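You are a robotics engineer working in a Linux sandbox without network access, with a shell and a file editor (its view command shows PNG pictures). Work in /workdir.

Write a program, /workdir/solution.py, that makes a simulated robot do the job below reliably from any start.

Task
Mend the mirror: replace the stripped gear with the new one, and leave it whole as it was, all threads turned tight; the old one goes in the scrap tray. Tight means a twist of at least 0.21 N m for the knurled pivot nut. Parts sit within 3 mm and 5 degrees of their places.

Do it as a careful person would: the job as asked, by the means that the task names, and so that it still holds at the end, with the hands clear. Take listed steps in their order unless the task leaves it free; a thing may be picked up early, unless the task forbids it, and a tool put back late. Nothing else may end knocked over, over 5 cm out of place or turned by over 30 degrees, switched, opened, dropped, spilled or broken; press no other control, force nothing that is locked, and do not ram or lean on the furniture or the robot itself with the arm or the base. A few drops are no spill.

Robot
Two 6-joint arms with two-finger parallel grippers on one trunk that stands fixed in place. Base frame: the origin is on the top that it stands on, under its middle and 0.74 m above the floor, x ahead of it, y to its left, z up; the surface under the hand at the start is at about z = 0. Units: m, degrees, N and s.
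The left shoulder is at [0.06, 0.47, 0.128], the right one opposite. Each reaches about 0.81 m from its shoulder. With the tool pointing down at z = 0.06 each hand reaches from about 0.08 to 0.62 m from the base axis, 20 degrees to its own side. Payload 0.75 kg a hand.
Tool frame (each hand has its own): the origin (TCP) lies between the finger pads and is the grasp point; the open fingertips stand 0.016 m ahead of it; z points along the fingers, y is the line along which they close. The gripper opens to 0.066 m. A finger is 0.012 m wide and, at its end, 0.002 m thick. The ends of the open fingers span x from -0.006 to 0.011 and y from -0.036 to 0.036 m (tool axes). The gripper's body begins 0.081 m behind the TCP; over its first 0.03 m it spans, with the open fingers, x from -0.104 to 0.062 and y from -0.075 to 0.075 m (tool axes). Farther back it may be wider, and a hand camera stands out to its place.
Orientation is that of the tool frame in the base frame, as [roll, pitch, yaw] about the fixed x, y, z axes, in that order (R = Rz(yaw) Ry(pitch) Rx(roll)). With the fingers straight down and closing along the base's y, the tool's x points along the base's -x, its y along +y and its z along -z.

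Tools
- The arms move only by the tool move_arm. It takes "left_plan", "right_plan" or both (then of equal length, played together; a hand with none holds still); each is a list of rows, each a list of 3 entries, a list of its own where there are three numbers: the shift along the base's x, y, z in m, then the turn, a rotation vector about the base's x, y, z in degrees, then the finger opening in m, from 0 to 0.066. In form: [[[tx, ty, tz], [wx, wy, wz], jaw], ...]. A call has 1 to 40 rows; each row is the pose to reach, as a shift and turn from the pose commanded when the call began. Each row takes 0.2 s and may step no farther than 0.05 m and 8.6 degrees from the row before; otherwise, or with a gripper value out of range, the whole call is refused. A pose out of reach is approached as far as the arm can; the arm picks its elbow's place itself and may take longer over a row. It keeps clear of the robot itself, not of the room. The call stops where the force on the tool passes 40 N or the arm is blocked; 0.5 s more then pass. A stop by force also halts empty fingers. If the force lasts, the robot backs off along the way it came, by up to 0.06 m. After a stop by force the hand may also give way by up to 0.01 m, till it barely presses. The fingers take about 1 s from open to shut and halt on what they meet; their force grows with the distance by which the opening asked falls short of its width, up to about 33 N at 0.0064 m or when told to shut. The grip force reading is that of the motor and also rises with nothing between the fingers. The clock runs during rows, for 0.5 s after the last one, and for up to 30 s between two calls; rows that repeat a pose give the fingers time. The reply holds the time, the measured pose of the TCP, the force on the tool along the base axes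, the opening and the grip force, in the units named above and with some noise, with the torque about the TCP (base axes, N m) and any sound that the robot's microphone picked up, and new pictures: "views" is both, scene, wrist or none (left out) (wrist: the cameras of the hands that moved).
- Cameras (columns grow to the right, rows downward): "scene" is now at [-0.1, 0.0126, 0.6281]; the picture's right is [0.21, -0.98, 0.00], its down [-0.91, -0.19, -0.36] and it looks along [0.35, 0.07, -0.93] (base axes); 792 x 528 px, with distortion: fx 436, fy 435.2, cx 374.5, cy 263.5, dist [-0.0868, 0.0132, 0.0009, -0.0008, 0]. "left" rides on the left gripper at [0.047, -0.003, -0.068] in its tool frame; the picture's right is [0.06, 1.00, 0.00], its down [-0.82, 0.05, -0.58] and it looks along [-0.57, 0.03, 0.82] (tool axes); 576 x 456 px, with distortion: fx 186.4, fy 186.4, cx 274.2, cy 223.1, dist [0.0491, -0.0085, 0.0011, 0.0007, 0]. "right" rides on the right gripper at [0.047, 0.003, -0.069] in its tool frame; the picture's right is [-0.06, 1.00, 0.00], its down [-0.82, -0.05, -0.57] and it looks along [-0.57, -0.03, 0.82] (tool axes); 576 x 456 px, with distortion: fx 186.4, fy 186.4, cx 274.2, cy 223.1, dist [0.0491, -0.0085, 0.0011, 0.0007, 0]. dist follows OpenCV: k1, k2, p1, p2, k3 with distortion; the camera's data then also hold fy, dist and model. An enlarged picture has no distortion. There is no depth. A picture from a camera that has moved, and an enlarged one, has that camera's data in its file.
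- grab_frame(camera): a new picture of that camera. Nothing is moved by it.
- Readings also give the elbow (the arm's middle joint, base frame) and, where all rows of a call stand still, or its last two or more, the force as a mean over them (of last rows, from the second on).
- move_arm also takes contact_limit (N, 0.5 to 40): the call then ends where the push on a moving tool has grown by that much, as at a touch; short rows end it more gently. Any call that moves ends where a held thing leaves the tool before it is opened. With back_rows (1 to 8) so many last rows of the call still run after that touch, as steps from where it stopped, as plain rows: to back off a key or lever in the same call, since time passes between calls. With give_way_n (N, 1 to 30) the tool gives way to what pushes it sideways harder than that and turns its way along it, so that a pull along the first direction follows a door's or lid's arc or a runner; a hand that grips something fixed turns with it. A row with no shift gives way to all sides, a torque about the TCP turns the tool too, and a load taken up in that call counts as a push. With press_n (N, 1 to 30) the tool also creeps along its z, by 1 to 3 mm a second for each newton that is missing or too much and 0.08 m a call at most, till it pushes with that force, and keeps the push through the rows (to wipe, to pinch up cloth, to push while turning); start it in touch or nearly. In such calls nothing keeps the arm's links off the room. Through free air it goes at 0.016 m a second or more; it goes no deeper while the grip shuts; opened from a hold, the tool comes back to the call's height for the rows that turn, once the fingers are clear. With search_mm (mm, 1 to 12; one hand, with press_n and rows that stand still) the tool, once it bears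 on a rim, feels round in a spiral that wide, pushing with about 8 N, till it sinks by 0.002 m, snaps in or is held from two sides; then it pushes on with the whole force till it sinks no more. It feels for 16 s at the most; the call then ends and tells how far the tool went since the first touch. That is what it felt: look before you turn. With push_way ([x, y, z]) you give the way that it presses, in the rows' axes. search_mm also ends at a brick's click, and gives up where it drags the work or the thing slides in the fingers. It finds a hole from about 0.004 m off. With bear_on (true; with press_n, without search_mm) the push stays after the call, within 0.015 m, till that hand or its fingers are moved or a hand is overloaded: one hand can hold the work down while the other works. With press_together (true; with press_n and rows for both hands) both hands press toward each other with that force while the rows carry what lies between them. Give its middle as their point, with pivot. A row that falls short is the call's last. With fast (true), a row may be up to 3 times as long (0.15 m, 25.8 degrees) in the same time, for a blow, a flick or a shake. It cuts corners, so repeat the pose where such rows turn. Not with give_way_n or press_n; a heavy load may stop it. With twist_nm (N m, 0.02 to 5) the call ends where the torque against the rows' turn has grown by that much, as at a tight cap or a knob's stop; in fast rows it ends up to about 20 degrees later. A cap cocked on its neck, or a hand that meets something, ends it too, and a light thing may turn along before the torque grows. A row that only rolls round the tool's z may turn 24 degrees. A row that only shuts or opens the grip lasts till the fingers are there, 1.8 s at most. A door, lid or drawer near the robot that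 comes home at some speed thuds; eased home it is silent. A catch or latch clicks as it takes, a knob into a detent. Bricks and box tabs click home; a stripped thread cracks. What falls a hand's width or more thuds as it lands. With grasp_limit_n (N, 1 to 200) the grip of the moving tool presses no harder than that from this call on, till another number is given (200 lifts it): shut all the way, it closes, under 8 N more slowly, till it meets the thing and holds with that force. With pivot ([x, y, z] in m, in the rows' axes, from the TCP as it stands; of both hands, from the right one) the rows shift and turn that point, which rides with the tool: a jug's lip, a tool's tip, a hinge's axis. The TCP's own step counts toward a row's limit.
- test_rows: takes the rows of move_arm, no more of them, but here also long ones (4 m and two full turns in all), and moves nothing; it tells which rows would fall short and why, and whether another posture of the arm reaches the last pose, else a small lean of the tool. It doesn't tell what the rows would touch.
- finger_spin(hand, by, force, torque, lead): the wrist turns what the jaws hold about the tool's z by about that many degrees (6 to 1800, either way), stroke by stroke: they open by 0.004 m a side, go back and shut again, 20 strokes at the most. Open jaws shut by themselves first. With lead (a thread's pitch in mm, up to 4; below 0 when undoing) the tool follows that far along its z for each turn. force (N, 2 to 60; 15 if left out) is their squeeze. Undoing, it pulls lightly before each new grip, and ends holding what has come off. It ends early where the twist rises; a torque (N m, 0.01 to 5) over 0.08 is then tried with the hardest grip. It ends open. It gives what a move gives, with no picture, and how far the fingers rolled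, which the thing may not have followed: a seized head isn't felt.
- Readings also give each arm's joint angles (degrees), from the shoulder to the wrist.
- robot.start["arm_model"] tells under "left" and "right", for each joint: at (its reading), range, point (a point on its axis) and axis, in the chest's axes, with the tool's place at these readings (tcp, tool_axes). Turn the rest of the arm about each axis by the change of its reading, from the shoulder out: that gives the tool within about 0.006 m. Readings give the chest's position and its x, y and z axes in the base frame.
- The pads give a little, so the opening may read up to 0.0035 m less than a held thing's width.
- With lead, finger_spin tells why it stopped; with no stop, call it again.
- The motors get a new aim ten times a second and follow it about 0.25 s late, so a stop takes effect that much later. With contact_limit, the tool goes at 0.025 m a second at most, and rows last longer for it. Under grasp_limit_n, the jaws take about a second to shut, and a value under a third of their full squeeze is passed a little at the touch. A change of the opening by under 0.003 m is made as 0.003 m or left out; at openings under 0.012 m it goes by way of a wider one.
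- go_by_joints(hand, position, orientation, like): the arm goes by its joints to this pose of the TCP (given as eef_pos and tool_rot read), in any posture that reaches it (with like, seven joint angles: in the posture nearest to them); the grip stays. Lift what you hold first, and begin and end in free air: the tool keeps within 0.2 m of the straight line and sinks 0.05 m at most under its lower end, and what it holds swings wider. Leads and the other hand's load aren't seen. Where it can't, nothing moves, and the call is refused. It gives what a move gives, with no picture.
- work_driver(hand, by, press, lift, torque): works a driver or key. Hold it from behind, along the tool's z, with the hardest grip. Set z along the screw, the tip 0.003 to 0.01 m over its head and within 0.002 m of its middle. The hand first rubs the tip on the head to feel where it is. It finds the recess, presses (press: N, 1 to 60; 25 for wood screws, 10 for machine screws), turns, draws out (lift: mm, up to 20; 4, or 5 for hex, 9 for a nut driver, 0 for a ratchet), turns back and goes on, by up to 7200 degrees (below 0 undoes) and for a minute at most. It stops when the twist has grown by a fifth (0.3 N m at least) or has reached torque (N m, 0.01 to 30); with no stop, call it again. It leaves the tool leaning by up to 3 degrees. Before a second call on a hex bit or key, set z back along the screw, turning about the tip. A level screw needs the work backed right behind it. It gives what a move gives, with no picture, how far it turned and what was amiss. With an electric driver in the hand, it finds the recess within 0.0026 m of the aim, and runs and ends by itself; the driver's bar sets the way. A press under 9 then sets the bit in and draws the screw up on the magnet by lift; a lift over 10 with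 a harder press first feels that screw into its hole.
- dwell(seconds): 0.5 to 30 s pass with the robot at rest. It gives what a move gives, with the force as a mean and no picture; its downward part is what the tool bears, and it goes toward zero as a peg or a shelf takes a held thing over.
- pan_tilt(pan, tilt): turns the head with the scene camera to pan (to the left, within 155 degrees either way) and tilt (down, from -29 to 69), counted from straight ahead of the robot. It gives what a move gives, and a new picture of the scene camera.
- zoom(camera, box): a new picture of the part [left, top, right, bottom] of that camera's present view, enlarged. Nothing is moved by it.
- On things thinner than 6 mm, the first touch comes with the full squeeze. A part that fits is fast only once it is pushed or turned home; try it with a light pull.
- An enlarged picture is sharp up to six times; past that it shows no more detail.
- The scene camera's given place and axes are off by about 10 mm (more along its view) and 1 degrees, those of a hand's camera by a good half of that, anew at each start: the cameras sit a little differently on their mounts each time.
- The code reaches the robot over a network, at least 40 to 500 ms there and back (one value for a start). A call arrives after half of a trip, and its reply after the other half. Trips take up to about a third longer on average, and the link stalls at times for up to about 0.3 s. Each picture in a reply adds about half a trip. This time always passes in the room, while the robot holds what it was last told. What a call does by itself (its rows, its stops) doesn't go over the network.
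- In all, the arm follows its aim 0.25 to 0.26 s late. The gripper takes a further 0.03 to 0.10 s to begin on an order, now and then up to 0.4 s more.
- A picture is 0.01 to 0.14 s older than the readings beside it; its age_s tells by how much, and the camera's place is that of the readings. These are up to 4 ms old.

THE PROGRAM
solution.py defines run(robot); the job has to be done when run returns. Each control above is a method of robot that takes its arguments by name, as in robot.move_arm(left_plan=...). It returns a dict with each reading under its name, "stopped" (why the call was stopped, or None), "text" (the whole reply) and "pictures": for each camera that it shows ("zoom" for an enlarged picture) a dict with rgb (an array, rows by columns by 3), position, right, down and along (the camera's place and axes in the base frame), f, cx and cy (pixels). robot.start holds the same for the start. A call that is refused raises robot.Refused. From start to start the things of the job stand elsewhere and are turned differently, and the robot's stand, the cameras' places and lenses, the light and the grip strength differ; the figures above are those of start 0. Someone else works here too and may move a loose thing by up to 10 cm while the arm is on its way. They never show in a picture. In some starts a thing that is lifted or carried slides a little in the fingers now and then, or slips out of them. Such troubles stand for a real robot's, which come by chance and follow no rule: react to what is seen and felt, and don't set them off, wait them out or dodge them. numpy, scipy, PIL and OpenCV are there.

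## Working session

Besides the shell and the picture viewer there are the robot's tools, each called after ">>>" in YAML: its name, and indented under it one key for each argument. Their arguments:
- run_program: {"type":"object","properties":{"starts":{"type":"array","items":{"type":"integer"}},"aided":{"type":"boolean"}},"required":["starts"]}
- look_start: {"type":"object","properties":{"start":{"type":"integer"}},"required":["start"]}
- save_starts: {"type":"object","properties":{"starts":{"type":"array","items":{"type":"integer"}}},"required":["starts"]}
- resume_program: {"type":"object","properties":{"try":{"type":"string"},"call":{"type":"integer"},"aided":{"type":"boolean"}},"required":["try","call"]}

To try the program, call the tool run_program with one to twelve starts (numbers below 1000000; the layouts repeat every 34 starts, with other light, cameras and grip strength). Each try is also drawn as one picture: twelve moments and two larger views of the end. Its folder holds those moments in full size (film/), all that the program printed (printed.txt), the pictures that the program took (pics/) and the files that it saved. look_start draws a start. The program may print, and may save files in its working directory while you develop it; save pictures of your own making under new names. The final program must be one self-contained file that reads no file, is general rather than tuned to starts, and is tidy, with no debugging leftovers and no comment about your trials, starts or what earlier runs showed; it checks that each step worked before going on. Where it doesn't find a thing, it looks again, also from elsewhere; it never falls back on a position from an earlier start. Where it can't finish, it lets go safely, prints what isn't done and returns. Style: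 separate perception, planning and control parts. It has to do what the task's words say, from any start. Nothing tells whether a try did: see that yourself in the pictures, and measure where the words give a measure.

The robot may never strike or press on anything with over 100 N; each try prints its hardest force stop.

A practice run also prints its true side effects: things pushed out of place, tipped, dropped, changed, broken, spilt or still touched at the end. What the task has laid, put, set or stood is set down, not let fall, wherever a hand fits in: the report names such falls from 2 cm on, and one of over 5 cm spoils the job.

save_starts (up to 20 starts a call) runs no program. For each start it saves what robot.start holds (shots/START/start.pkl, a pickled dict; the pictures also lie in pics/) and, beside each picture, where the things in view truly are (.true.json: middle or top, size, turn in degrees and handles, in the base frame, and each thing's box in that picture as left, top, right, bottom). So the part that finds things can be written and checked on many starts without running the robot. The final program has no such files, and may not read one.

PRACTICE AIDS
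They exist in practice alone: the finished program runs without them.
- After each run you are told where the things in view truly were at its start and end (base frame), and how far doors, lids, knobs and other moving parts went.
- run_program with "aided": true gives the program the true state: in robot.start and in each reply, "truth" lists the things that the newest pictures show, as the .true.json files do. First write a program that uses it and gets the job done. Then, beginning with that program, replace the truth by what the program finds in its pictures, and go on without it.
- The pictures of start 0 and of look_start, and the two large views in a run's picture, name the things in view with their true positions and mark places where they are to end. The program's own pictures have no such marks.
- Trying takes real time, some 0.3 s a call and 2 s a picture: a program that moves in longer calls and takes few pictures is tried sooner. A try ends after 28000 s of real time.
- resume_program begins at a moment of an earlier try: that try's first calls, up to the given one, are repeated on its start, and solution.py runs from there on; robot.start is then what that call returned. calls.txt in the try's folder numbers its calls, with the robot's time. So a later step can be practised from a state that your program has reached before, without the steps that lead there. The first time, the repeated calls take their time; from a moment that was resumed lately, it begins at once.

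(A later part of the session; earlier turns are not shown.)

```bash
cd /workdir && sed -n 52,92p src/b_things.py; cat src/d1_paths.py src/d2_plans.py
```

```text
SAIL = Solid.box([-0.084, -0.050, 0.011], [-0.064, 0.055, 0.080])
STALK = Solid.box([-0.070, -0.032, 0.011], [0.060, 0.032, 0.052])
CARRIER = Solid.box([-0.031, -0.0291, 0.052], [0.085, 0.0291, 0.0594])
RIM = Solid.box([-0.0247, -0.0246, 0.0594], [0.0535, 0.0246, 0.0668])
MOTOR = Solid.drum(0.0413, 0.0, 0.010, 0.06, 0.096)
HEAD = Solid.box([0.070, -0.038, 0.048], [0.275, 0.040, 0.170], bevel=0.02)
BOLTS = grid([-0.050, 0.085], [-0.049, 0.049], [0.015])
POST_TOP, POST_RADIUS, SHANK_TOP, SHANK_RADIUS = 0.1316, 0.0053, 0.111, 0.008
SHANK = Solid.drum(0.0, 0.0, SHANK_RADIUS, 0.06, SHANK_TOP)
THREAD = Solid.drum(0.0, 0.0, POST_RADIUS - 0.0003, 0.06, POST_TOP)
MIRROR_BODY = (PLATE, BRACKET, SAIL, STALK, CARRIER, RIM, MOTOR, HEAD, SHANK, THREAD)


@dataclass(frozen=True, eq=False)
class Part:
    """A part of the drive. Its frame lies in the middle of its underside, z up.

    radius is half of its width in the grip, seat its height when mounted, and grip_height
    where the fingertips take it. likeness is the share of its outline that shows as edges
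    in a good picture; rims are the circles at its top, as radius and depth.
    """
    name: str
    radius: float
    height: float
    seat: float
    grip_height: float
    likeness: float
    rims: tuple = ()
    teeth: int = 0

    @property
    def body(self):
        if self is COVER:
            return Solid.box([-0.043, -0.028, 0.0], [0.043, 0.028, self.height], bevel=0.0045)
        return Solid.drum(0.0, 0.0, self.radius, 0.0, self.height)

    @property
    def points(self):
        """Points round its top and bottom edges."""
        if self is COVER:
            return grid(np.linspace(-0.043, 0.043, 5), [-0.028, 0.028], [0.0, self.height / 2, self.height])

# ======================================================================================
# Planning
# ======================================================================================

def straight_path(chain, start, goal):
    """Joint angles along the straight way from one tool pose to another."""
    step = difference(goal, start)
    count = 2 + int(length(step[3:]) / 0.01 + length(step[:3]) / (5 * DEG))
    return np.array([chain.joints(nudged(start, share * step)) for share in np.linspace(0, 1, count)])


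def swing_path(chain, start, goal, detour):
    """Joint angles from one tool pose to another, swinging round the shoulder, and aside by a detour's angle."""
    def polar(tool):
        joints = chain.joints(tool)
        out = tool[:3, 3] - chain.shoulder
        bearing = np.arctan2(out[1], out[0])
        roll = bearing - joints[0] + joints[5]
        lean = turn_vector(about_z(-bearing) @ tool[:3, :3] @ about_z(-roll) @ about_y(-np.pi))
        return np.r_[bearing, np.hypot(*out[:2]), tool[2, 3], roll, lean]

    def tool_at(bearing, radius, height, roll, *lean):
        position = chain.shoulder * [1, 1, 0] + about_z(bearing) @ [radius, 0, height]
        return pose(position, about_z(bearing) @ turn(lean) @ about_y(np.pi) @ about_z(roll))

    first, last = polar(start), polar(goal)
    count = 2 + int(max(abs(last - first) / [3 * DEG, 0.015, 0.015, 10 * DEG, 0.1, 0.1, 0.1]) + abs(detour) / DEG)
    way = np.linspace(first, last, count)
    way[:, 0] += detour * np.sin(np.linspace(0, np.pi, count))
    return np.array([chain.joints(tool_at(*between)) for between in way])


def paced(chain, path, pace):
    """Joint angles row by row along a path, within the steps allowed, easing in and out."""
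    tools = [chain.tool(joints) for joints in path]
    steps = np.array([difference(after, before) for before, after in zip(tools, tools[1:])])
    rolls_only = np.ptp(path[:, :5], axis=0).max() < 1e-6
    effort = np.maximum(np.linalg.norm(steps[:, 3:], axis=1) / pace,
                        np.linalg.norm(steps[:, :3], axis=1) / ((22 if rolls_only else 6.5) * DEG))
    effort = np.r_[0, np.cumsum(effort + 1e-9)]
    ease = [0.3, 0.65] if effort[-1] > 2 and pace > 0.01 else []
    speeds = np.array(ease + [1.0] * int(np.ceil(effort[-1] - 2 * sum(ease))) + ease[::-1])
    marks = np.r_[0, np.cumsum(speeds)] / speeds.sum() * effort[-1]
    return np.stack([np.interp(marks, effort, angles) for angles in path.T], 1)


def space_over(half_width, height):
    return grid([-half_width, half_width], [-half_width, half_width], [0.0, height])


def zoom_box(shot, points):
    """The part of a view that holds the points, in the view's own proportions."""
    pixels = np.clip(shot.project(points), 0, shot.size)
    low, high = pixels.min(0), pixels.max(0)
    size = shot.size * np.clip(((high - low) / shot.size).max(), 0.2, 0.9)
    corner = np.clip((low + high - size) / 2, 0, shot.size - size)
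    return [int(value) for value in np.r_[corner, corner + size]]


class Bench:
    """What is known of the bench: the mirror, the tray, other things, and where the parts are."""

    def __init__(self):
        self.mirror = None
        self.tray = None
        self.clutter = []
        self.table = np.zeros(len(WORK_AREA), int)
        self.mounted = [OLD_GEAR, RING, SPRING, NUT, COVER]
        self.lying = {}
        self.last_seen = {}
        self.shunned = []

    def lose(self, part):
        """Note that a part is no longer known to be where it was."""
        if part in self.lying:
            self.last_seen[part] = self.lying.pop(part)
        if part in self.mounted:
            self.mounted.remove(part)
            self.last_seen[part] = self.mirror @ part.mounted

    def over_drive(self, frame):
        return length((frame - self.mirror)[:2, 3]) < 0.06

    def free_spots(self):
        """Places that lie among those seen to be bare table, and where nothing unknown showed."""
        bare = WORK_AREA[self.table > 0, :2]
        if len(bare) < 50:
            raise Trouble("too little of the table is to be seen")
        free = (self.table >= 0) & (Delaunay(bare).find_simplex(WORK_AREA[:, :2], tol=1e-6) >= 0)
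        for spot in self.shunned:
            free &= np.linalg.norm(WORK_AREA - spot, axis=1) > 0.05
        return WORK_AREA[free]

    def in_tray(self, frame):
        if self.tray is None:
            return False
        return bool(np.all(abs(place(inverse(self.tray), frame[:3, 3])) < TRAY.half - [0.012, 0.012, 0.0]))

    def spot_under(self, point):
        """The place on the table, the tray's floor or the mirror that lies under a point."""
        floors = [PLATE.moved(self.mirror)]
        if COVER in self.mounted:
            floors.append(COVER.body.moved(self.mirror @ COVER.mounted))
        if self.tray is not None:
            floors.append(TRAY_BOTTOM.moved(self.tray))
        under = [floor.top for floor in floors if np.all(abs(place(inverse(floor.frame), point)) < floor.half + UP)]
        return np.r_[point[:2], max(under, default=0.0)]

    def standing(self, part, frame):
        """The pose at which a part that is let go at this one comes to rest."""
        return part.resting(self.spot_under(place(frame, part.middle)), squared(frame))

    def obstacles(self, taken=None, ignored=None):
        """The solids to keep clear of. With a part to be taken, that and all below it is left out."""
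        solids = [*ROBOT_BODY, *self.clutter]
        solids += [solid.moved(self.mirror) for solid in MIRROR_BODY]
        solids += [part.body.moved(self.mirror @ part.mounted) for part in self.mounted if part is not taken]
        solids += [part.body.moved(frame) for part, frame in self.lying.items() if part not in (taken, ignored)]
        if self.tray is not None:
            solids += [wall.moved(self.tray) for wall in TRAY_WALLS]
        floor = taken.heights(self.lying[taken])[0] if taken in self.lying else 0.0
        return [solid for solid in solids if floor < 0.006 or solid.top > floor + 0.008]


AMPLE_ROOM = 0.03


def clearances(chain, postures, shape, solids):
    """Room round the arm, and round the shape at its tool, in each posture; -1 where it is out of range."""
    elbows, wrists, tools = map(np.array, zip(*map(chain.links, postures)))
    hand = shape @ tools[:, :3, :3].transpose(0, 2, 1) + tools[:, None, :3, 3]
    share = np.linspace(0, 1, 8)[:, None]
    arm = np.concatenate([elbows[:, None] + share * (wrists - elbows)[:, None],
                          wrists[:, None] + share[::3] * 0.08 * tools[:, None, :3, 2]], 1)
    room = np.minimum(AMPLE_ROOM, hand[:, shape[:, 2] < -0.055, 2].min(1))
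    for solid in solids:
        room = np.minimum(room, solid.distance(arm).min(1) - ARM_RADIUS)
        near = solid.distance(tools[:, :3, 3]) < 0.22
        if near.any():
            room[near] = np.minimum(room[near], solid.distance(hand[near]).min(1))
    return np.where([chain.allows(joints) for joints in postures], room, -1.0)


def lifted(chain, tool, height, reach=1.0):
    """The tool raised to a height, and drawn in toward the shoulder as far as the arm needs."""
    tool = raised(tool, max(0.0, height - tool[2, 3]))
    wrist = tool[:3, 3] - chain.HAND * tool[:3, 2] - chain.shoulder
    out = np.hypot(*wrist[:2])
    most = min(reach, np.sqrt(max(0.01, 0.595**2 - wrist[2] ** 2)))
    return shifted(tool, wrist * [1, 1, 0] * min(0.0, most / out - 1))


def plan_view(chain, position, heading, shape, solids):
    """A pose with the fingers down, at or near a position, that the arm reaches with room to spare."""
    across = np.arange(-0.06, 0.061, 0.02)
    for shift in sorted(grid(across, across, np.arange(0.0, 0.13, 0.02)), key=lambda step: length(step * [2, 2, 1])):
        tool = lifted(chain, hanging(position + shift, heading), position[2] + shift[2])
        if clearances(chain, [chain.joints(tool)], shape, solids)[0] > 0.025:
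            return tool
    raise Trouble("there is no room for the hand to look from")


def plan_side_view(chain, mirror):
    """The nearest place over the table beside the mirror's head that the arm on that side reaches."""
    aside = 0.13 * np.sign(mirror[:2, 1] @ mirror[:2, 3])
    places = place(mirror, grid(np.arange(0.0, 0.5, 0.02), [aside], [0.28]))
    return places[np.argmax(np.linalg.norm((places - chain.shoulder)[:, :2], axis=1) < 0.47)]


def route(chain, start, goal, shape, solids):
    """The lowest and straightest way from one tool pose to another that keeps well clear of things."""
    best = (-np.inf, None)
    detours = np.array([0, 10, -10, 20, -20]) * DEG
    for detour, height, reach in product(detours, (0.13, 0.16, 0.19, 0.22, 0.26, 0.32, 0.38), (1.0, 0.33)):
        first, last = lifted(chain, start, height, reach), lifted(chain, goal, height, reach)
        path = np.vstack([straight_path(chain, start, first), swing_path(chain, first, last, detour),
                          straight_path(chain, last, goal)])
        room = clearances(chain, path, shape, solids)
        way = np.array([chain.tool(joints)[:3, 3] for joints in path])
        wanted = np.minimum(*(room[end] + 0.2 * np.linalg.norm(way - way[end], axis=1) for end in (0, -1)))
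        spare = (room - np.minimum(wanted, 0.025)).min() - 0.01 * abs(detour)
        if spare > -0.003 - 0.01 * abs(detour) and room[-1] > 0:
            return path
        if room.min() > min(0.004, room[0] - 0.001, max(0.001, room[-1]) - 0.001) and spare > best[0]:
            best = (spare, path)
    if best[1] is None:
        raise Trouble("there is no clear way for the arm")
    return best[1]


def tool_on(part, heading, lean=0.0):
    """The tool's pose, in a part's frame, when it grips the part."""
    pinch = 0.004
    axes = about_z(heading) @ about_y(lean) @ np.diag([1.0, -1.0, -1.0])
    off_axis = 0.0 if part is NUT else 0.002
    return pose([0, 0, part.grip_height + pinch], axes) @ pose([-off_axis, 0, pinch - TIP_AHEAD])


@dataclass
class Choice:
    """A tool pose with the room that the arm has in it and on the way down to it."""
    tool: np.ndarray
    room: float
    merit: float


LEAST_ROOM, FAIR_ROOM, GOOD_ROOM = 0.004, 0.008, 0.015
UPRIGHT_ONLY = (0.0,)
ANY_LEAN = np.array([0, -15, 15, -30, 30]) * DEG
HEADINGS = np.arange(-180, 180, 15) * DEG


def ranked(choices):
    return sorted(choices, key=lambda choice: -choice.merit)


def rank_tools(chain, tools, shape, solids, drawbacks=0.0):
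    """Several poses for the same purpose, the roomiest and least awkward first."""
    tools = np.array(tools)
    postures = np.array([chain.joints(tool) for tool in tools])
    room = clearances(chain, postures, shape, solids)
    for rise in (0.03, 0.06, 0.10, 0.15):
        open_ = np.flatnonzero(room > 0)
        if len(open_):
            above = [chain.joints(lifted(chain, tools[k], tools[k, 2, 3] + rise)) for k in open_]
            room[open_] = np.minimum(room[open_], clearances(chain, above, shape, solids))
    stretched = np.maximum(0.0, 50 * DEG - postures[:, 2])
    leans = np.array([tilt_of(tool) for tool in tools])
    awkward = 0.012 * leans + 0.0015 * postures[:, 5] ** 2 + 0.015 * stretched + drawbacks
    merits = np.where(room < LEAST_ROOM, room - 1 - 0.1 * awkward, np.sqrt(abs(room) * AMPLE_ROOM) - awkward)
    return ranked(map(Choice, tools, room, merits))


def turning_grasps(cover):
    """Tool poses at a cover that has fallen over, from which it can be turned a quarter toward upright.

    On its broad side it is too wide for the fingers, so they pinch an end wall through the opening.
    """
    def tool_at(position, way, camera_side):
        closing = camera_side * unit(np.cross(way, UP))
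        return pose(position, np.c_[np.cross(closing, way), closing, way])

    along, top, leans = cover[:3, 0], cover[:3, 2], np.array([38, 45, 52]) * DEG
    if plumb_axis(cover)[0] == 1:
        tips = [cover[:3, 3] + 0.012 * top - 0.012 * UP + side * 0.042 * along for side in (-1, 1)]
        ways = [np.sin(lean) * top - np.cos(lean) * UP for lean in leans + 3 * DEG]
        return [tool_at(tip - TIP_AHEAD * way, way, side) for tip, way, side in product(tips, ways, (-1, 1))]
    next_ups = [top] if plumb_axis(cover)[0] == 0 else [along, -along]
    ways = [-np.sin(lean) * next_up - np.cos(lean) * UP for next_up in next_ups for lean in leans]
    return [tool_at(place(cover, COVER.middle) - 0.014 * way, way, side) for way, side in product(ways, (-1, 1))]


def run_up(part, frame, tool):
    """The tool's own shift to where it comes down, to go on along its axis from there to a grasp."""
    return pose([0, 0, -0.035 if part.is_pinched(inverse(tool) @ frame) else 0.0])


def plan_grasps(chain, part, frame, solids, leans=UPRIGHT_ONLY):
    """Ways to take a part at this pose. Upright, the cover is taken the way it goes back on."""
    if is_upright(frame):
        headings = HEADINGS if part is not COVER else [np.pi] if leans is UPRIGHT_ONLY else [0.0, np.pi]
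        tools = [frame @ tool_on(part, heading, lean) for heading in headings for lean in leans]
    elif leans is UPRIGHT_ONLY:
        return []
    elif part is COVER:
        tools = turning_grasps(frame)
    else:
        tools = [end @ tool_on(part, np.arctan2(end[2, 1], end[2, 0]) + swivel, lean * DEG * np.cos(swivel))
                 for end in (frame, frame @ part.flip) for lean in (55, 65) for swivel in (0.0, np.pi)]
    shape = hand_points(part.opening)
    if part.is_pinched(inverse(tools[0]) @ frame):
        shape = np.vstack([shape, place(run_up(part, frame, tools[0]), shape)])
    return rank_tools(chain, tools, shape, solids)


def find_blocker(bench, chain, part):
    """A loose part that leaves the hand too little room at another one, or None."""
    def room(ignored):
        return plan_grasps(chain, part, bench.lying[part], bench.obstacles(part, ignored), ANY_LEAN)[0].room

    present = room(None)
    if present < FAIR_ROOM:
        blocker = max((other for other in bench.lying if other is not part), key=room, default=None)
        if room(blocker) > max(present + 0.002, LEAST_ROOM):
            return blocker
    return None


def loaded_shape(part, grip, gap):
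    return np.vstack([hand_points(gap), place(grip, part.points)])


def plan_releases(chain, part, grip, position, solids, tips=UPRIGHT_ONLY):
    """Ways to stand a held part at a position, as near upright as the grip allows; tipped, it lands on its edge."""
    stance = next((axes for axes in part.stances if axes[2] @ grip[2, :3] < -0.3), np.eye(3))
    held = part.resting(np.zeros(3), stance) @ inverse(grip)
    held = upright([0, 0, 0], -heading_of(held)) @ held
    tools = [pose(position + part.radius * abs(np.sin(tip)) * UP, about_z(heading) @ about_y(tip)) @ held
             for tip in tips for heading in HEADINGS]
    drawbacks = np.repeat(0.02 * np.abs(tips), len(HEADINGS))
    return rank_tools(chain, tools, loaded_shape(part, grip, part.parting), solids, drawbacks)


def parking_spots(bench, part, chains):
    """Places for a part on the table, best first: in easy reach, with room all round, and not at the table's edge."""
    spots = bench.free_spots()
    apart = np.min([solid.distance(spots + 0.01 * UP) for solid in bench.obstacles()], 0) - part.body.half[0]
    crowding = np.maximum(0, 0.045 - apart)
    for other, frame in bench.lying.items():
        wanted = 0.15 if COVER in (part, other) else 0.10
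        crowding = np.maximum(crowding, wanted - np.linalg.norm(spots - frame[:3, 3] * [1, 1, 0], axis=1))
    to_edge = np.linalg.norm(spots[:, None] - WORK_AREA[bench.table < 0], axis=2).min(1, initial=1.0)
    to_head = HEAD.moved(bench.mirror).distance(spots + 0.1 * UP)
    reaches = [np.linalg.norm((spots - chain.shoulder)[:, :2], axis=1) for chain in chains]
    costs = (np.linalg.norm(spots - bench.mirror[:3, 3], axis=1) + 6 * crowding
             + 2 * np.maximum(0, 0.07 - to_edge) + 3 * np.maximum(0, 0.13 - to_head)
             + sum(np.maximum(0, reach - 0.3) + 2 * np.maximum(0, reach - 0.52) for reach in reaches))
    usable = np.flatnonzero((apart > 0.015) & (np.maximum(*reaches) < 0.70))
    return spots[usable[np.argsort(costs[usable])]]


def plan_parking(bench, chain, part, grip, taker=None, taker_leans=UPRIGHT_ONLY):
    """Where to stand a held part on the table, so that the arm or another one can take it again."""
    solids = [solid.grown(0.012) if solid in ROBOT_BODY else solid for solid in bench.obstacles()]
    spots, best = parking_spots(bench, part, (chain, taker or chain))[:80], None
    for tips in (UPRIGHT_ONLY, ANY_LEAN) if taker is not None and part is not COVER else (UPRIGHT_ONLY,):
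        for spot in spots:
            choice = plan_releases(chain, part, grip, spot, solids, tips)[0]
            if taker is not None and choice.room > LEAST_ROOM:
                frame = bench.standing(part, choice.tool @ grip)
                taken = plan_grasps(taker, part, frame, solids, taker_leans if is_upright(frame) else ANY_LEAN)[0]
                choice = Choice(choice.tool, min(choice.room, taken.room), min(choice.merit, taken.merit))
            if best is None or choice.merit > best.merit + 0.002:
                best = choice
            if best.merit > 0.024:
                break
        if best is not None and best.room > GOOD_ROOM:
            break
    if best is None:
        raise Trouble(f"there is no room on the table for the {part.name}")
    return best


def plan_handover_on_cover(bench, chain, part, grip, taker):
    """How to stand a held part on the mounted cover, for another arm to take it from there."""
    top = bench.spot_under((bench.mirror @ COVER.mounted)[:3, 3])
    solids = [solid for solid in bench.obstacles() if solid.top > top[2] + 0.008]
    choice = plan_releases(chain, part, grip, top, solids)[0]
    taken = plan_grasps(taker, part, upright(top), solids, ANY_LEAN)[0]
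    return Choice(choice.tool, min(choice.room, taken.room), min(choice.merit, taken.merit))


def plan_scrapping(bench, chain, part, grip):
    """Ways to lay a held part in the tray: level and in the middle, where there is room for that."""
    spots = place(bench.tray, grid(np.linspace(-0.033, 0.033, 7), np.linspace(-0.018, 0.018, 5), [TRAY_FLOOR]))
    solids = bench.obstacles()
    return ranked(choice for spot in spots for choice in plan_releases(chain, part, grip, spot, solids, ANY_LEAN))


def plan_strokes(chain, tool, solids):
    """The widest range of roll angles, up to a good half turn, that the hand can sweep at a pose."""
    rolls = np.arange(-160, 161, 10) * DEG
    postures = np.tile(chain.joints(tool), (len(rolls), 1))
    postures[:, 5] = rolls
    free = clearances(chain, postures, hand_points(WIDE_OPEN), solids) > 0.012
    low = high = int(abs(rolls - chain.joints(tool)[5]).argmin())
    for _ in range(len(rolls)):
        low -= int(high - low < 22 and low > 0 and free[low - 1])
        high += int(high - low < 22 and high < len(rolls) - 1 and free[high + 1])
    if high - low < 3:
        raise Trouble("there is no room to turn the nut")
    return rolls[low], rolls[high]
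```

```bash
cd /workdir && cat src/e1_arm.py src/e2_hand.py
```

```text
# ======================================================================================
# Control
# ======================================================================================

class Link:
    """The robot's controls, with the newest readings and the sounds that came back from them."""

    def __init__(self, robot):
        self.robot = robot
        self.readings = dict(robot.start)
        self.sounds = ""

    def call(self, control, **arguments):
        try:
            reply = getattr(self.robot, control)(**arguments)
        except self.robot.Refused as refusal:
            raise Trouble(f"{control} was refused: {refusal}") from refusal
        self.readings.update(reply)
        self.sounds += str(reply.get("heard") or "")
        return reply


class Arm:
    """One arm with its gripper and camera. Poses and joint angles here are the true ones.

    The motors read each joint off by an offset, which pictures of the mirror reveal. Each
    joint also rests off its aim by a sag, and trails it by its friction while it moves.
    """

    FRICTION = np.array([0.15, 0.60, 0.38, 0.16, 0.18, 0.13]) * DEG
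    STILL = np.array([0.03, 0.05, 0.04, 0.06, 0.05, 0.15]) * DEG
    MOST_ROWS = 40

    def __init__(self, link, name):
        self.link, self.name = link, name
        self.chain = Kinematics(1 if name == "left" else -1)
        self.aim, self.anchored = self.read_pose, False
        self.jaw = WIDE_OPEN
        self.offsets = np.zeros(6)
        self.sag = np.zeros(6)
        self.lens = Shot(link.call("grab_frame", camera=name)["pictures"][name])
        self.given_mount = inverse(self.read_pose) @ self.lens.frame
        self.mount = self.given_mount

    # ---- Readings

    def reading(self, what):
        return np.array(self.link.readings[f"{self.name}_{what}"], float)

    @property
    def read_pose(self):
        axes = Rotation.from_euler("xyz", self.reading("tool_rot"), degrees=True).as_matrix()
        return pose(self.reading("eef_pos"), axes)

    @property
    def joints(self):
        return self.chain.joints(self.read_pose) + self.offsets

    @property
    def pose(self):
        return self.chain.tool(self.joints)

    @property
    def gap(self):
        return float(self.reading("finger_gap"))

    @property
    def push(self):
        """The upward force on the tool; the joints' friction adds a few newtons to it."""
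        return float(self.reading("contact_force")[2])

    @property
    def twist(self):
        """The torque on the tool about the vertical; it is above zero against tightening a nut."""
        return float(self.reading("ft_torque")[2])

    # ---- Pictures

    def look(self, points=None):
        """A shot from the hand's camera: the whole view, or enlarged around some points."""
        if points is None:
            picture = self.link.call("grab_frame", camera=self.name)["pictures"][self.name]
        else:
            self.lens.frame = self.pose @ self.mount
            picture = self.link.call("zoom", camera=self.name, box=zoom_box(self.lens, points))["pictures"]["zoom"]
        shot = Shot(picture, self.pose @ self.mount)
        mask_fingers(shot, self.pose, self.gap)
        return shot

    def see_fingers(self):
        """Where the fingers truly are in the supposed tool frame, from shots at two openings."""
        shots, gaps = [], []
        for gap in (0.028, WIDE_OPEN):
            self.set_jaw(gap)
            shot = self.look(place(self.pose, grid([-0.022, 0.016], [-0.04, 0.04], [-0.005, TIP_AHEAD])))
            shot.frame, shot.free[:] = self.given_mount, True
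            shots.append(shot)
            gaps.append(self.gap)
        return find_fingers(shots, gaps)

    def calibrate_camera(self):
        """Find how the camera sits on the hand; where the fingers show badly, try another background."""
        fits = [self.see_fingers()]
        for angle in np.array([45, -90, 135]) * DEG:
            if fits[-1].support > 0.85:
                break
            self.roll_by(angle)
            fits.append(self.see_fingers())
        best = max(fits, key=lambda fit: fit.support)
        note("fingers", self.name, [round(f.support, 2) for f in fits])
        if best.support < 0.6:
            raise Trouble(f"the {self.name} camera does not show the fingers")
        self.mount = inverse(best.frame) @ self.given_mount

    # ---- Motion

    def plan_for(self, aims):
        """The rows that lead through aims given as read poses."""
        steps = [difference(aim, self.aim) for aim in aims]
        return {f"{self.name}_plan": [[step[3:].tolist(), (step[:3] / DEG).tolist(), self.jaw] for step in steps]}

    def send(self, aims, **options):
        """Play aims given as read poses; returns why the robot stopped, if it did."""
        for first in range(0, len(aims), self.MOST_ROWS):
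            batch = aims[first:first + self.MOST_ROWS]
            reply = self.link.call("move_arm", **self.plan_for(batch), **options)
            stopped = reply["stopped"] or reply.get(f"{self.name} hand out of reach, approached as far as the arm can")
            self.aim = self.read_pose if stopped else batch[-1]
            if stopped:
                self.anchored = False
                return stopped
        return None

    def can_follow(self, path):
        """Ask the robot whether it would follow a path of joint angles to its end."""
        aims = [self.aim_for(path[index]) for index in np.linspace(0, len(path) - 1, self.MOST_ROWS).astype(int)]
        return f"{self.name} hand would fall short" not in self.link.call("test_rows", **self.plan_for(aims))

    def aim_for(self, joints, moving=0):
        reach = np.hypot(*(self.chain.links(joints)[1] - self.chain.shoulder)[:2])
        weight = np.array([0, -2.1 * reach, -0.45, 0, 0, 0]) * DEG
        return self.chain.tool(joints - self.offsets + weight + self.sag + moving * self.FRICTION)

    def anchor(self):
        """Command the present pose outright, since rows count from a command that is not read back."""
        aim = self.aim_for(self.joints)
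        angles = Rotation.from_matrix(aim[:3, :3]).as_euler("xyz", degrees=True)
        with suppress(Trouble):
            self.link.call("go_by_joints", hand=self.name, position=aim[:3, 3].tolist(),
                           orientation=angles.tolist(), like=self.reading("joint angles").tolist())
            self.aim, self.anchored = aim, True

    def follow(self, path, pace=0.035, free=True, **options):
        """Move along a path of joint angles, at most pace metres a row.

        In free air, what the joints then miss corrects their sag. Against something it is the push.
        """
        rows = paced(self.chain, path, pace)
        aims, moving, turned_at = [], np.zeros(6), rows[0].copy()
        for joints in rows[1:]:
            gone = abs(joints - turned_at) > self.STILL
            moving = np.where(gone, np.sign(joints - turned_at), moving)
            turned_at = np.where(gone, joints, turned_at)
            aims.append(self.aim_for(joints, moving))
        if free:
            aims += [aims[-1], self.aim_for(rows[-1])]
        stopped = self.send(aims, **options)
        if free and not stopped:
            self.sag += np.clip(0.5 * (rows[-1] - self.joints) * abs(moving), -0.3 * DEG, 0.3 * DEG)
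        return stopped

    def line_to(self, goal, pace=0.02, **options):
        return self.follow(straight_path(self.chain, self.pose, goal), pace, **options)

    def settle(self, goal, within=0.0006, tries=5):
        """Correct the pose until it is this near the goal sideways, and nearly so in height."""
        for _ in range(tries):
            miss = difference(goal, self.pose)
            if length(miss[3:5]) < within and abs(miss[5]) < 2 * within and length(miss[:3]) < 12 * within:
                return True
            if self.line_to(goal):
                break
        return False

    def roll_by(self, angle):
        """Turn about the tool's own axis, clockwise as seen from the wrist."""
        shares = np.linspace(0, 1, 2 + int(abs(angle) / (22 * DEG)))[1:]
        self.send([self.aim @ upright([0, 0, 0], share * angle) for share in shares])

    def roll_to(self, roll):
        """Turn about the tool's own axis to this angle of the last joint."""
        self.roll_by(roll - self.offsets[5] - self.chain.joints(self.aim)[5])

    def set_jaw(self, opening, **options):
        self.jaw = float(np.clip(opening, 0.0, WIDE_OPEN))
        return self.send([self.aim], **options)


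class Hand(Arm):
    """An arm at work on the bench. grip is the pose of its load in the tool's frame."""

    FULL_GRIP = 200
    TOUCH, FIRM = 9.0, 16.0

    def __init__(self, link, name, bench):
        super().__init__(link, name)
        self.bench, self.partner = bench, None
        self.load, self.grip = None, None
        self.resting, self.calibrated = False, False

    @property
    def shape(self):
        return hand_points(self.jaw) if self.load is None else loaded_shape(self.load, self.grip, self.gap)

    @property
    def hulls(self):
        """Sets of points that enclose the arm's links, the hand and its load."""
        elbow, wrist, tool = self.chain.links(self.joints)
        spine = [self.chain.shoulder, elbow, wrist, place(tool, [0, 0, -0.12])]
        return [rounded(ends, 0.06) for ends in zip(spine, spine[1:])] + [rounded(place(tool, self.shape), 0.012)]

    # ---- Moving

    def send(self, aims, **options):
        stopped = super().send(aims, **options)
        if self.load is not None and (not self.spans(self.load, self.grip) or "left the tool" in (stopped or "")):
            part = self.load
            self.bench.lose(part)
            self.bench.last_seen[part] = self.let_go()
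            raise Trouble(f"the {part.name} slipped from the fingers")
        return stopped

    def travel(self, goal, to_rest=False):
        """Go to a pose by a clear way, once the other arm is out of the way."""
        if not to_rest:
            self.partner.rest()
        if not self.anchored:
            self.anchor()
        self.resting = False
        stopped = self.follow(route(self.chain, self.pose, goal, self.shape, self.bench.obstacles()))
        if stopped:
            raise Trouble(f"the {self.name} arm was stopped: {stopped}")
        self.resting = to_rest

    def first_in_reach(self, choices, least_room):
        """The first of these tool poses that has room, and that the robot will go to beside its own body."""
        for choice in [choice for choice in choices if choice.room > least_room][:15]:
            above = lifted(self.chain, choice.tool, choice.tool[2, 3] + 0.09)
            descent = straight_path(self.chain, above, raised(choice.tool, -0.004))
            with suppress(Trouble):
                way = route(self.chain, self.pose, above, self.shape, self.bench.obstacles())
                if clearances(self.chain, descent, self.shape, ROBOT_BODY).min() >= AMPLE_ROOM:
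                    return choice.tool
                self.partner.rest()
                if self.can_follow(np.vstack([way, descent])):
                    return choice.tool
        return None

    def go_to_view(self, position, heading):
        self.jaw = WIDE_OPEN
        self.travel(plan_view(self.chain, position, heading, self.shape, self.bench.obstacles()))

    def rest(self):
        if not self.resting:
            self.travel(hanging(self.chain.shoulder + [0.2, 0.0, 0.14], np.pi), to_rest=True)

    def rise(self, height, pace=0.012):
        self.line_to(lifted(self.chain, self.pose, self.pose[2, 3] + height), pace)

    def lower_to(self, goal):
        """Aim down at a pose; returns how far above it the tool stays."""
        self.line_to(goal, 0.006, free=False)
        return self.pose[2, 3] - goal[2, 3]

    def feel_down(self, goal, hardness=TOUCH):
        """Go down toward a pose in short steps until something bears the tool; returns the height left.

        Bearing shows as a rise of the push, and of the height by which the soft arm trails its aim.
        """
        left, strains = self.pose[2, 3] - goal[2, 3], [6.0]
        for aim in np.linspace(left, 0.0, 2 + int(max(0.0, left) / 0.0026))[1:]:
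            lag = self.lower_to(raised(goal, aim))
            strain = self.push + 1500 * lag
            note("feel", round(1e3 * aim, 1), round(1e3 * lag, 1), self.push, quiet=True)
            if strain > np.median(strains) + hardness:
                break
            strains.append(strain)
        return self.pose[2, 3] - goal[2, 3]

    def relax(self):
        """Stop pushing."""
        self.send([self.aim_for(self.joints)])

    def steady_twist(self, readings=4):
        twists = []
        for _ in range(readings):
            self.link.call("dwell", seconds=0.5)
            twists.append(self.twist)
        return float(np.mean(twists))

    # ---- Holding

    def spans(self, part, grip):
        return -0.0055 < self.gap - (COVER_WALL if part.is_pinched(grip) else 2 * part.radius) < 0.0012

    def close_on(self, part, frame, force=FULL_GRIP):
        """Shut the fingers on a part that stands at this pose."""
        self.set_jaw(0.0, grasp_limit_n=force)
        grip = inverse(self.pose) @ frame
        if not self.spans(part, grip):
            self.set_jaw(part.opening)
            raise Trouble(f"the fingers missed the {part.name}")
        if not part.is_pinched(grip):
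            grip[1, 3] -= place(grip, part.middle)[1]
        self.load, self.grip = part, grip

    def let_go(self, opening=None):
        """Open the fingers; returns the pose at which the load stays."""
        part, frame = self.load, self.pose @ self.grip
        self.load = None
        self.set_jaw(opening or part.opening)
        return frame

    # ---- Seeing

    def look(self, points=None, past_load=False):
        shot = super().look(points)
        if past_load and self.load is not None:
            shot.mask_out(place(self.pose @ self.grip, self.load.points))
        return shot

    def see(self, frame, half_width, height):
        """An enlarged shot of the space over a pose."""
        return self.look(place(frame, space_over(half_width, height)), past_load=True)

    def see_load(self):
        """Measure how the load sits in the fingers; returns whether it could be made out."""
        part = self.load
        shot = self.look(place(self.pose @ self.grip, 1.2 * part.points)).within(self.pose)
        fit = fit_held(shot, part, self.grip)
        note("load", part.name, fit, self.grip)
        if fit.support > 0.5:
            self.grip = fit.frame
        return fit.support > 0.5

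    def level_by(self, seen, known, doubt):
        """Work out the joints' offsets from a thing as just seen, whose pose is known but for some doubt."""
        read, in_tool = self.joints - self.offsets, inverse(self.pose) @ seen

        def misses(offsets):
            frame = self.chain.tool(read + offsets) @ in_tool
            return np.r_[difference(frame, known) / doubt, offsets / (1.2 * DEG)]

        self.offsets = least_squares(misses, self.offsets).x
        note("offsets", np.degrees(self.offsets).round(1).tolist())
        return self.pose @ in_tool
```

```bash
cd /workdir && cat src/f1_lookout.py src/f2_porter.py
```

```text
# ======================================================================================
# The job
# ======================================================================================

class Lookout:
    """Keeps what is known of the bench up to date, with the head's camera and the hands' cameras."""

    TILT = 69
    # How far, in turn and shift, a hand's view of the mirror may differ from what was known of it.
    FROM_OVERVIEW = np.array([0.1 * DEG, 0.1 * DEG, 1.2 * DEG, 0.01, 0.01, 0.0005])
    FROM_OTHER_HAND = np.array([0.4 * DEG, 0.4 * DEG, 0.8 * DEG, 0.002, 0.002, 0.002])

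    def __init__(self, link, bench, hands):
        self.link, self.bench, self.hands = link, bench, hands
        self.head_shift = np.zeros(3)

    def head_shot(self, picture):
        return Shot(picture, shifted(Shot.given_frame(picture), self.head_shift))

    def overview(self, pan=0, tilt=TILT):
        shot = self.head_shot(self.link.call("pan_tilt", pan=pan, tilt=tilt)["pictures"]["scene"])
        for hand in self.hands:
            shot.mask_out(*hand.hulls)
        return shot

    def survey(self):
        """Find the mirror and what stands round it. The mirror's height corrects that of the head's camera."""
        bench = self.bench
        for pan, tilt in ((0, self.TILT), (30, 62), (-30, 62), (0, 50)):
            shot = self.overview(pan, tilt)
            mirror = spot_mirror(shot, bench.mounted)
            if mirror is not None:
                bench.mirror, self.head_shift = levelled(mirror), -mirror[2, 3] * UP
                shot.frame = shifted(shot.frame, self.head_shift)
                board = spot_board(shot, bench.mirror)
                bench.clutter = [] if board is None else [solid.moved(board) for solid in BOARD]
                self.look_round(shot)
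                return
        raise Trouble("the mirror is not to be seen")

    def look_round(self, shot=None):
        """See afresh where the table is bare and where the tray stands."""
        bench, shot = self.bench, shot or self.overview()
        self.note_tray(shot)
        table = spot_bare_table(shot, bench.obstacles())
        bench.table = np.where(table == 0, bench.table, table)

    def note_tray(self, shot):
        tray = spot_tray(shot, self.bench.mirror)
        if tray is not None:
            self.bench.tray = tray
        return tray is not None

    def calibrate(self, hand, at_post):
        """Learn from a view of the mirror how the arm's readings are off."""
        bench, known = self.bench, levelled(self.bench.mirror)
        if hand.calibrated:
            return
        position = place(known, 0.28 * UP) if at_post else plan_side_view(hand.chain, known)
        outward = -known[:3, 0] if at_post else position - known[:3, 3]
        hand.go_to_view(position, np.arctan2(outward[1], outward[0]))
        shot = hand.look(place(known, grid([-0.135, 0.12], [-0.08, 0.08], [0.0, 0.11])))
        fit = find_mirror(shot, known, bench.mounted, 0.03)
        note("find mirror", hand.name, fit, known)
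        if fit.support < 0.5:
            raise Trouble(f"the {hand.name} camera does not find the mirror")
        seen = hand.level_by(fit.frame, known, self.FROM_OVERVIEW if at_post else self.FROM_OTHER_HAND)
        if at_post:
            bench.mirror = seen
            self.sight_post(hand)
            bench.mirror = hand.level_by(bench.mirror, known, self.FROM_OVERVIEW)
            shift = (bench.mirror - known)[:3, 3] * [1, 1, 0]
            self.head_shift += shift
            bench.clutter = [solid.moved(pose(shift)) for solid in bench.clutter]
        hand.calibrated = True

    def view_drive(self, hand, covered):
        """Go over the drive; returns a shot of it and the plate."""
        mirror = self.bench.mirror
        hand.travel(mirror @ hanging([0.016, 0, 0.21] if covered else [0, 0, 0.18], np.pi))
        return hand.look(place(mirror, grid([-0.10, 0.10], [-0.065, 0.065], [0.01, 0.09])), past_load=True)

    def sight_post(self, hand):
        """Go over the post and refine the mirror's pose from there; returns the shots, the closest last."""
        bench = self.bench
        shots = [self.view_drive(hand, COVER in bench.mounted)]
        if COVER not in bench.mounted:
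            shots.append(hand.see(raised(bench.mirror, 0.07), 0.028, 0.075))
        fit = fit_mirror(shots, bench.mirror, bench.mounted)
        note("sight post", "", fit, bench.mirror)
        if fit.support < 0.4:
            raise Trouble("the hand's camera has lost the mirror")
        bench.mirror = fit.frame
        return shots

    def search_mirror(self, hand, part):
        """Look for a fallen part on the drive and on the plate; returns whether it is there."""
        bench, hand.jaw = self.bench, part.opening
        if part is COVER:
            frame = find_loose_cover(self.view_drive(hand, covered=True), bench.mirror)
        else:
            shots = self.sight_post(hand)
            if COVER not in bench.mounted and height_on_post(shots[-1], bench.mirror, part):
                bench.mounted.append(part)
                return True
            frame = find_on_plate(shots[0], bench.mirror, part)
        if frame is not None:
            bench.lying[part] = frame
        return frame is not None

    def view_from_hand(self, hand, place_, heading, height):
        hand.go_to_view(np.r_[place_[:2], height], heading)
        return hand.look(), hand.look

    def view_from_head(self):
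        shot = self.overview()
        self.look_round(shot)
        return shot, lambda points: self.head_shot(
            self.link.call("zoom", camera="scene", box=zoom_box(shot, points))["pictures"]["zoom"])

    def views(self, last_seen):
        """Wide shots of the table, each with the means to enlarge a part of it."""
        hands = sorted((hand for hand in self.hands if hand.load is None), key=lambda hand: hand.resting)
        if last_seen is not None and hands:
            self.calibrate(hands[0], at_post=False)
            yield self.view_from_hand(hands[0], last_seen[:3, 3], heading_of(hands[0].pose), 0.26)
        yield self.view_from_head()
        for hand in hands:
            self.calibrate(hand, at_post=False)
            side = np.sign(hand.chain.shoulder[1])
            for x, y, heading in ((0.30, 0.08, 90), (0.30, 0.30, 90), (0.03, 0.24, 180), (0.20, 0.20, 0)):
                yield self.view_from_hand(hand, np.array([x, side * y, 0]), side * heading * DEG, 0.30)

    def search_table(self, part):
        """Look for a part where it was last seen, and then all over the table; returns whether it is there."""
        bench, last_seen = self.bench, self.bench.last_seen.get(part)
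        below = [] if last_seen is None else [place(last_seen, part.middle)]
        for shot, enlarge in self.views(last_seen):
            for spot in map(bench.spot_under, spot_likely_places(shot, part, bench.obstacles())[:5] + below):
                close = enlarge(spot + space_over(part.body.half[0] + 0.03, part.height))
                frame = recognise(close, part, spot, 0.025)
                if frame is not None:
                    bench.lying[part] = bench.standing(part, frame)
                    return True
            below = []
        return False

    def view_end_of_cover(self, hand):
        """Look at a cover that lies on its side from beyond one end, to see which end is the open one."""
        cover = self.bench.lying[COVER]
        middle = place(cover, COVER.middle)
        outward = cover[:3, 2] * np.sign(cover[:3, 2] @ (hand.chain.shoulder + [0.2, 0, 0] - middle) + 1e-9)
        hand.go_to_view(middle + 0.1 * outward + 0.15 * UP, np.arctan2(outward[1], outward[0]))
        if is_reversed(hand.see(cover, COVER.body.half[0] + 0.02, COVER.height), cover):
            self.bench.lying[COVER] = cover @ COVER.flip



class Porter:
    """Moves parts about on the table."""

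    def __init__(self, bench, lookout):
        self.bench, self.lookout = bench, lookout

    def set_down(self, hand, tool):
        """Stand the load where it is at this pose of the tool, and draw the hand away."""
        part = hand.load
        hand.line_to(raised(tool, 0.022))
        hand.settle(raised(tool, 0.012), 0.002, 1)
        height = hand.feel_down(raised(tool, -0.024)) - 0.024
        note("rest", part.name, height)
        if not -0.018 < height < 0.010:
            raise Trouble(f"the {part.name} found no flat place to stand on")
        hand.relax()
        self.bench.lying[part] = self.bench.standing(part, hand.let_go(part.parting))
        hand.rise(part.height + 0.015)

    def park(self, hand, taker=None, leans=UPRIGHT_ONLY, or_anywhere=False):
        """Stand the load on bare table, where this hand or another can take it again."""
        self.lookout.look_round()
        plan = partial(plan_parking, self.bench, hand.chain, hand.load, hand.grip)
        choice = plan(taker and taker.chain, leans)
        if choice.room < GOOD_ROOM and or_anywhere:
            choice = plan()
        elif choice.room < GOOD_ROOM and hand.load is OLD_GEAR and taker and COVER in self.bench.mounted:
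            on_cover = plan_handover_on_cover(self.bench, hand.chain, hand.load, hand.grip, taker.chain)
            choice = max(choice, on_cover, key=lambda option: option.room)
        if choice.room < LEAST_ROOM:
            raise Trouble(f"there is no room on the table for the {hand.load.name}")
        tool = choice.tool
        frame = tool @ hand.grip
        hand.travel(raised(tool, 0.04))
        hand.see_load()
        self.set_down(hand, frame @ inverse(hand.grip))

    def choose_grasp(self, part, *ways):
        """The first of these ways, each a hand and its leans, that gives a good grasp of a part, and the tool's pose."""
        bench = self.bench
        for least_room in (FAIR_ROOM, LEAST_ROOM, 0.001):
            for way in ways:
                hand, leans = way
                hand.jaw = part.opening
                grasps = plan_grasps(hand.chain, part, bench.lying[part], bench.obstacles(part), leans)
                tool = hand.first_in_reach(grasps, least_room)
                if tool is not None:
                    return way, tool
        bench.lose(part)
        raise Trouble(f"no hand can get at the {part.name}")

    def aim_at(self, hand, part, tool, within):
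        """Look at a part that the hand is on its way to; returns the tool's pose for it as it lies now."""
        bench, known = self.bench, self.bench.lying[part]
        fit = find_part(hand.see(known, part.body.half[0] + within, part.height), part, known, within)
        note("find", part.name, fit, known)
        if fit.support < 0.58 * part.likeness:
            bench.lose(part)
            raise Trouble(f"the {part.name} is not where it was")
        bench.lying[part], change = fit.frame, difference(fit.frame, known)
        if is_upright(known) and part is not COVER:
            tool = shifted(tool, change[3:])
        elif length(change[:3]) < 30 * DEG:
            tool = fit.frame @ inverse(known) @ tool
        else:
            raise Trouble(f"the {part.name} lies another way round")
        if clearances(hand.chain, [hand.chain.joints(tool)], hand.shape, bench.obstacles(part))[0] < 0.001:
            raise Trouble(f"the hand has no room at the {part.name}")
        return tool

    def pick_up(self, hand, part, tool):
        """Take a part from where it lies, looking at it twice on the way down to a pose of the tool."""
        bench, back = self.bench, run_up(part, self.bench.lying[part], tool)
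        self.lookout.calibrate(hand, at_post=False)
        hand.jaw = part.opening
        hand.travel(lifted(hand.chain, tool @ back, tool[2, 3] + 0.09))
        for within in (0.025, 0.008):
            tool = self.aim_at(hand, part, tool, within)
            bottom, top = part.heights(bench.lying[part])
            hand.line_to(raised(tool @ back, top + TIP_AHEAD + 0.012 - (tool @ back)[2, 3]))
        if back[2, 3]:
            hand.line_to(tool @ back, 0.008)
        hand.line_to(tool, 0.008)
        hand.settle(tool, 0.0008, 2)
        frame = bench.lying[part]
        bench.lose(part)
        hand.close_on(part, frame if part is COVER or frame[:3, 2] @ tool[:3, 2] < 0 else frame @ part.flip)
        hand.rise(POST_TOP + 0.02 - bottom if bench.over_drive(frame) and bottom < POST_TOP else 0.025)
        hand.see_load()

    def take(self, hand, part, leans):
        """Pick a part up in the way wanted, or else in any way; returns the hand that has it, and whether as wanted."""
        wanted = (hand, leans)
        way, tool = self.choose_grasp(part, wanted, (hand, ANY_LEAN), (hand.partner, ANY_LEAN))
        self.pick_up(way[0], part, tool)
        return way[0], way is wanted

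    def fetch(self, hand, part, leans=UPRIGHT_ONLY):
        """Get a part into this hand. Where it cannot be taken as it lies, things are first moved or turned over."""
        bench = self.bench
        if hand.partner.load is not None:
            self.park(hand.partner, hand, leans)
        blocker = find_blocker(bench, hand.chain, part)
        if blocker is not None:
            self.park(self.take(hand, blocker, ANY_LEAN)[0], hand)
        if part is COVER and plumb_axis(bench.lying[part])[0] != 2:
            self.lookout.view_end_of_cover(hand)
        for _ in range(5):
            frame = bench.lying[part]
            carrier, as_wanted = self.take(hand, part, leans)
            if as_wanted:
                return
            if is_upright(frame):
                bench.shunned.append(frame[:3, 3])
            self.park(carrier, hand, leans)
        raise Trouble(f"the {part.name} cannot be got into the {hand.name} hand")

    def tool_over_tray(self, hand):
        tool = hand.first_in_reach(plan_scrapping(self.bench, hand.chain, hand.load, hand.grip), 0.001)
        if tool is None:
            raise Trouble("there is no room for the hand over the tray")
        return tool

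    def lay_in_tray(self, hand):
        """Lay the load in the tray, which is looked at again from right above, and see that it lies there."""
        bench, part = self.bench, hand.load
        self.lookout.look_round()
        for _ in range(4):
            if bench.tray is None:
                break
            expected, tool = bench.tray, self.tool_over_tray(hand)
            hand.travel(lifted(hand.chain, tool, 0.12))
            if not self.lookout.note_tray(hand.look(past_load=True)):
                bench.tray = None
                hand.rest()
                self.lookout.look_round()
            elif length((bench.tray - expected)[:3, 3]) < 0.025:
                hand.see_load()
                tool = self.tool_over_tray(hand)
                hand.travel(raised(tool, 0.05))
                self.set_down(hand, tool)
                return self.check_in_tray(hand, part)
        raise Trouble("the scrap tray is not to be found")

    def check_in_tray(self, hand, part):
        bench = self.bench
        hand.rise(0.07)
        self.lookout.note_tray(hand.look())
        bench.lose(part)
        guess = bench.last_seen[part]
        fit = find_part(hand.see(guess, part.radius + 0.025, part.height), part, guess, 0.025)
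        note("in tray", fit, guess)
        if fit.support < 0.58 * part.likeness or not bench.in_tray(fit.frame):
            raise Trouble(f"the {part.name} is not to be seen in the tray")
```

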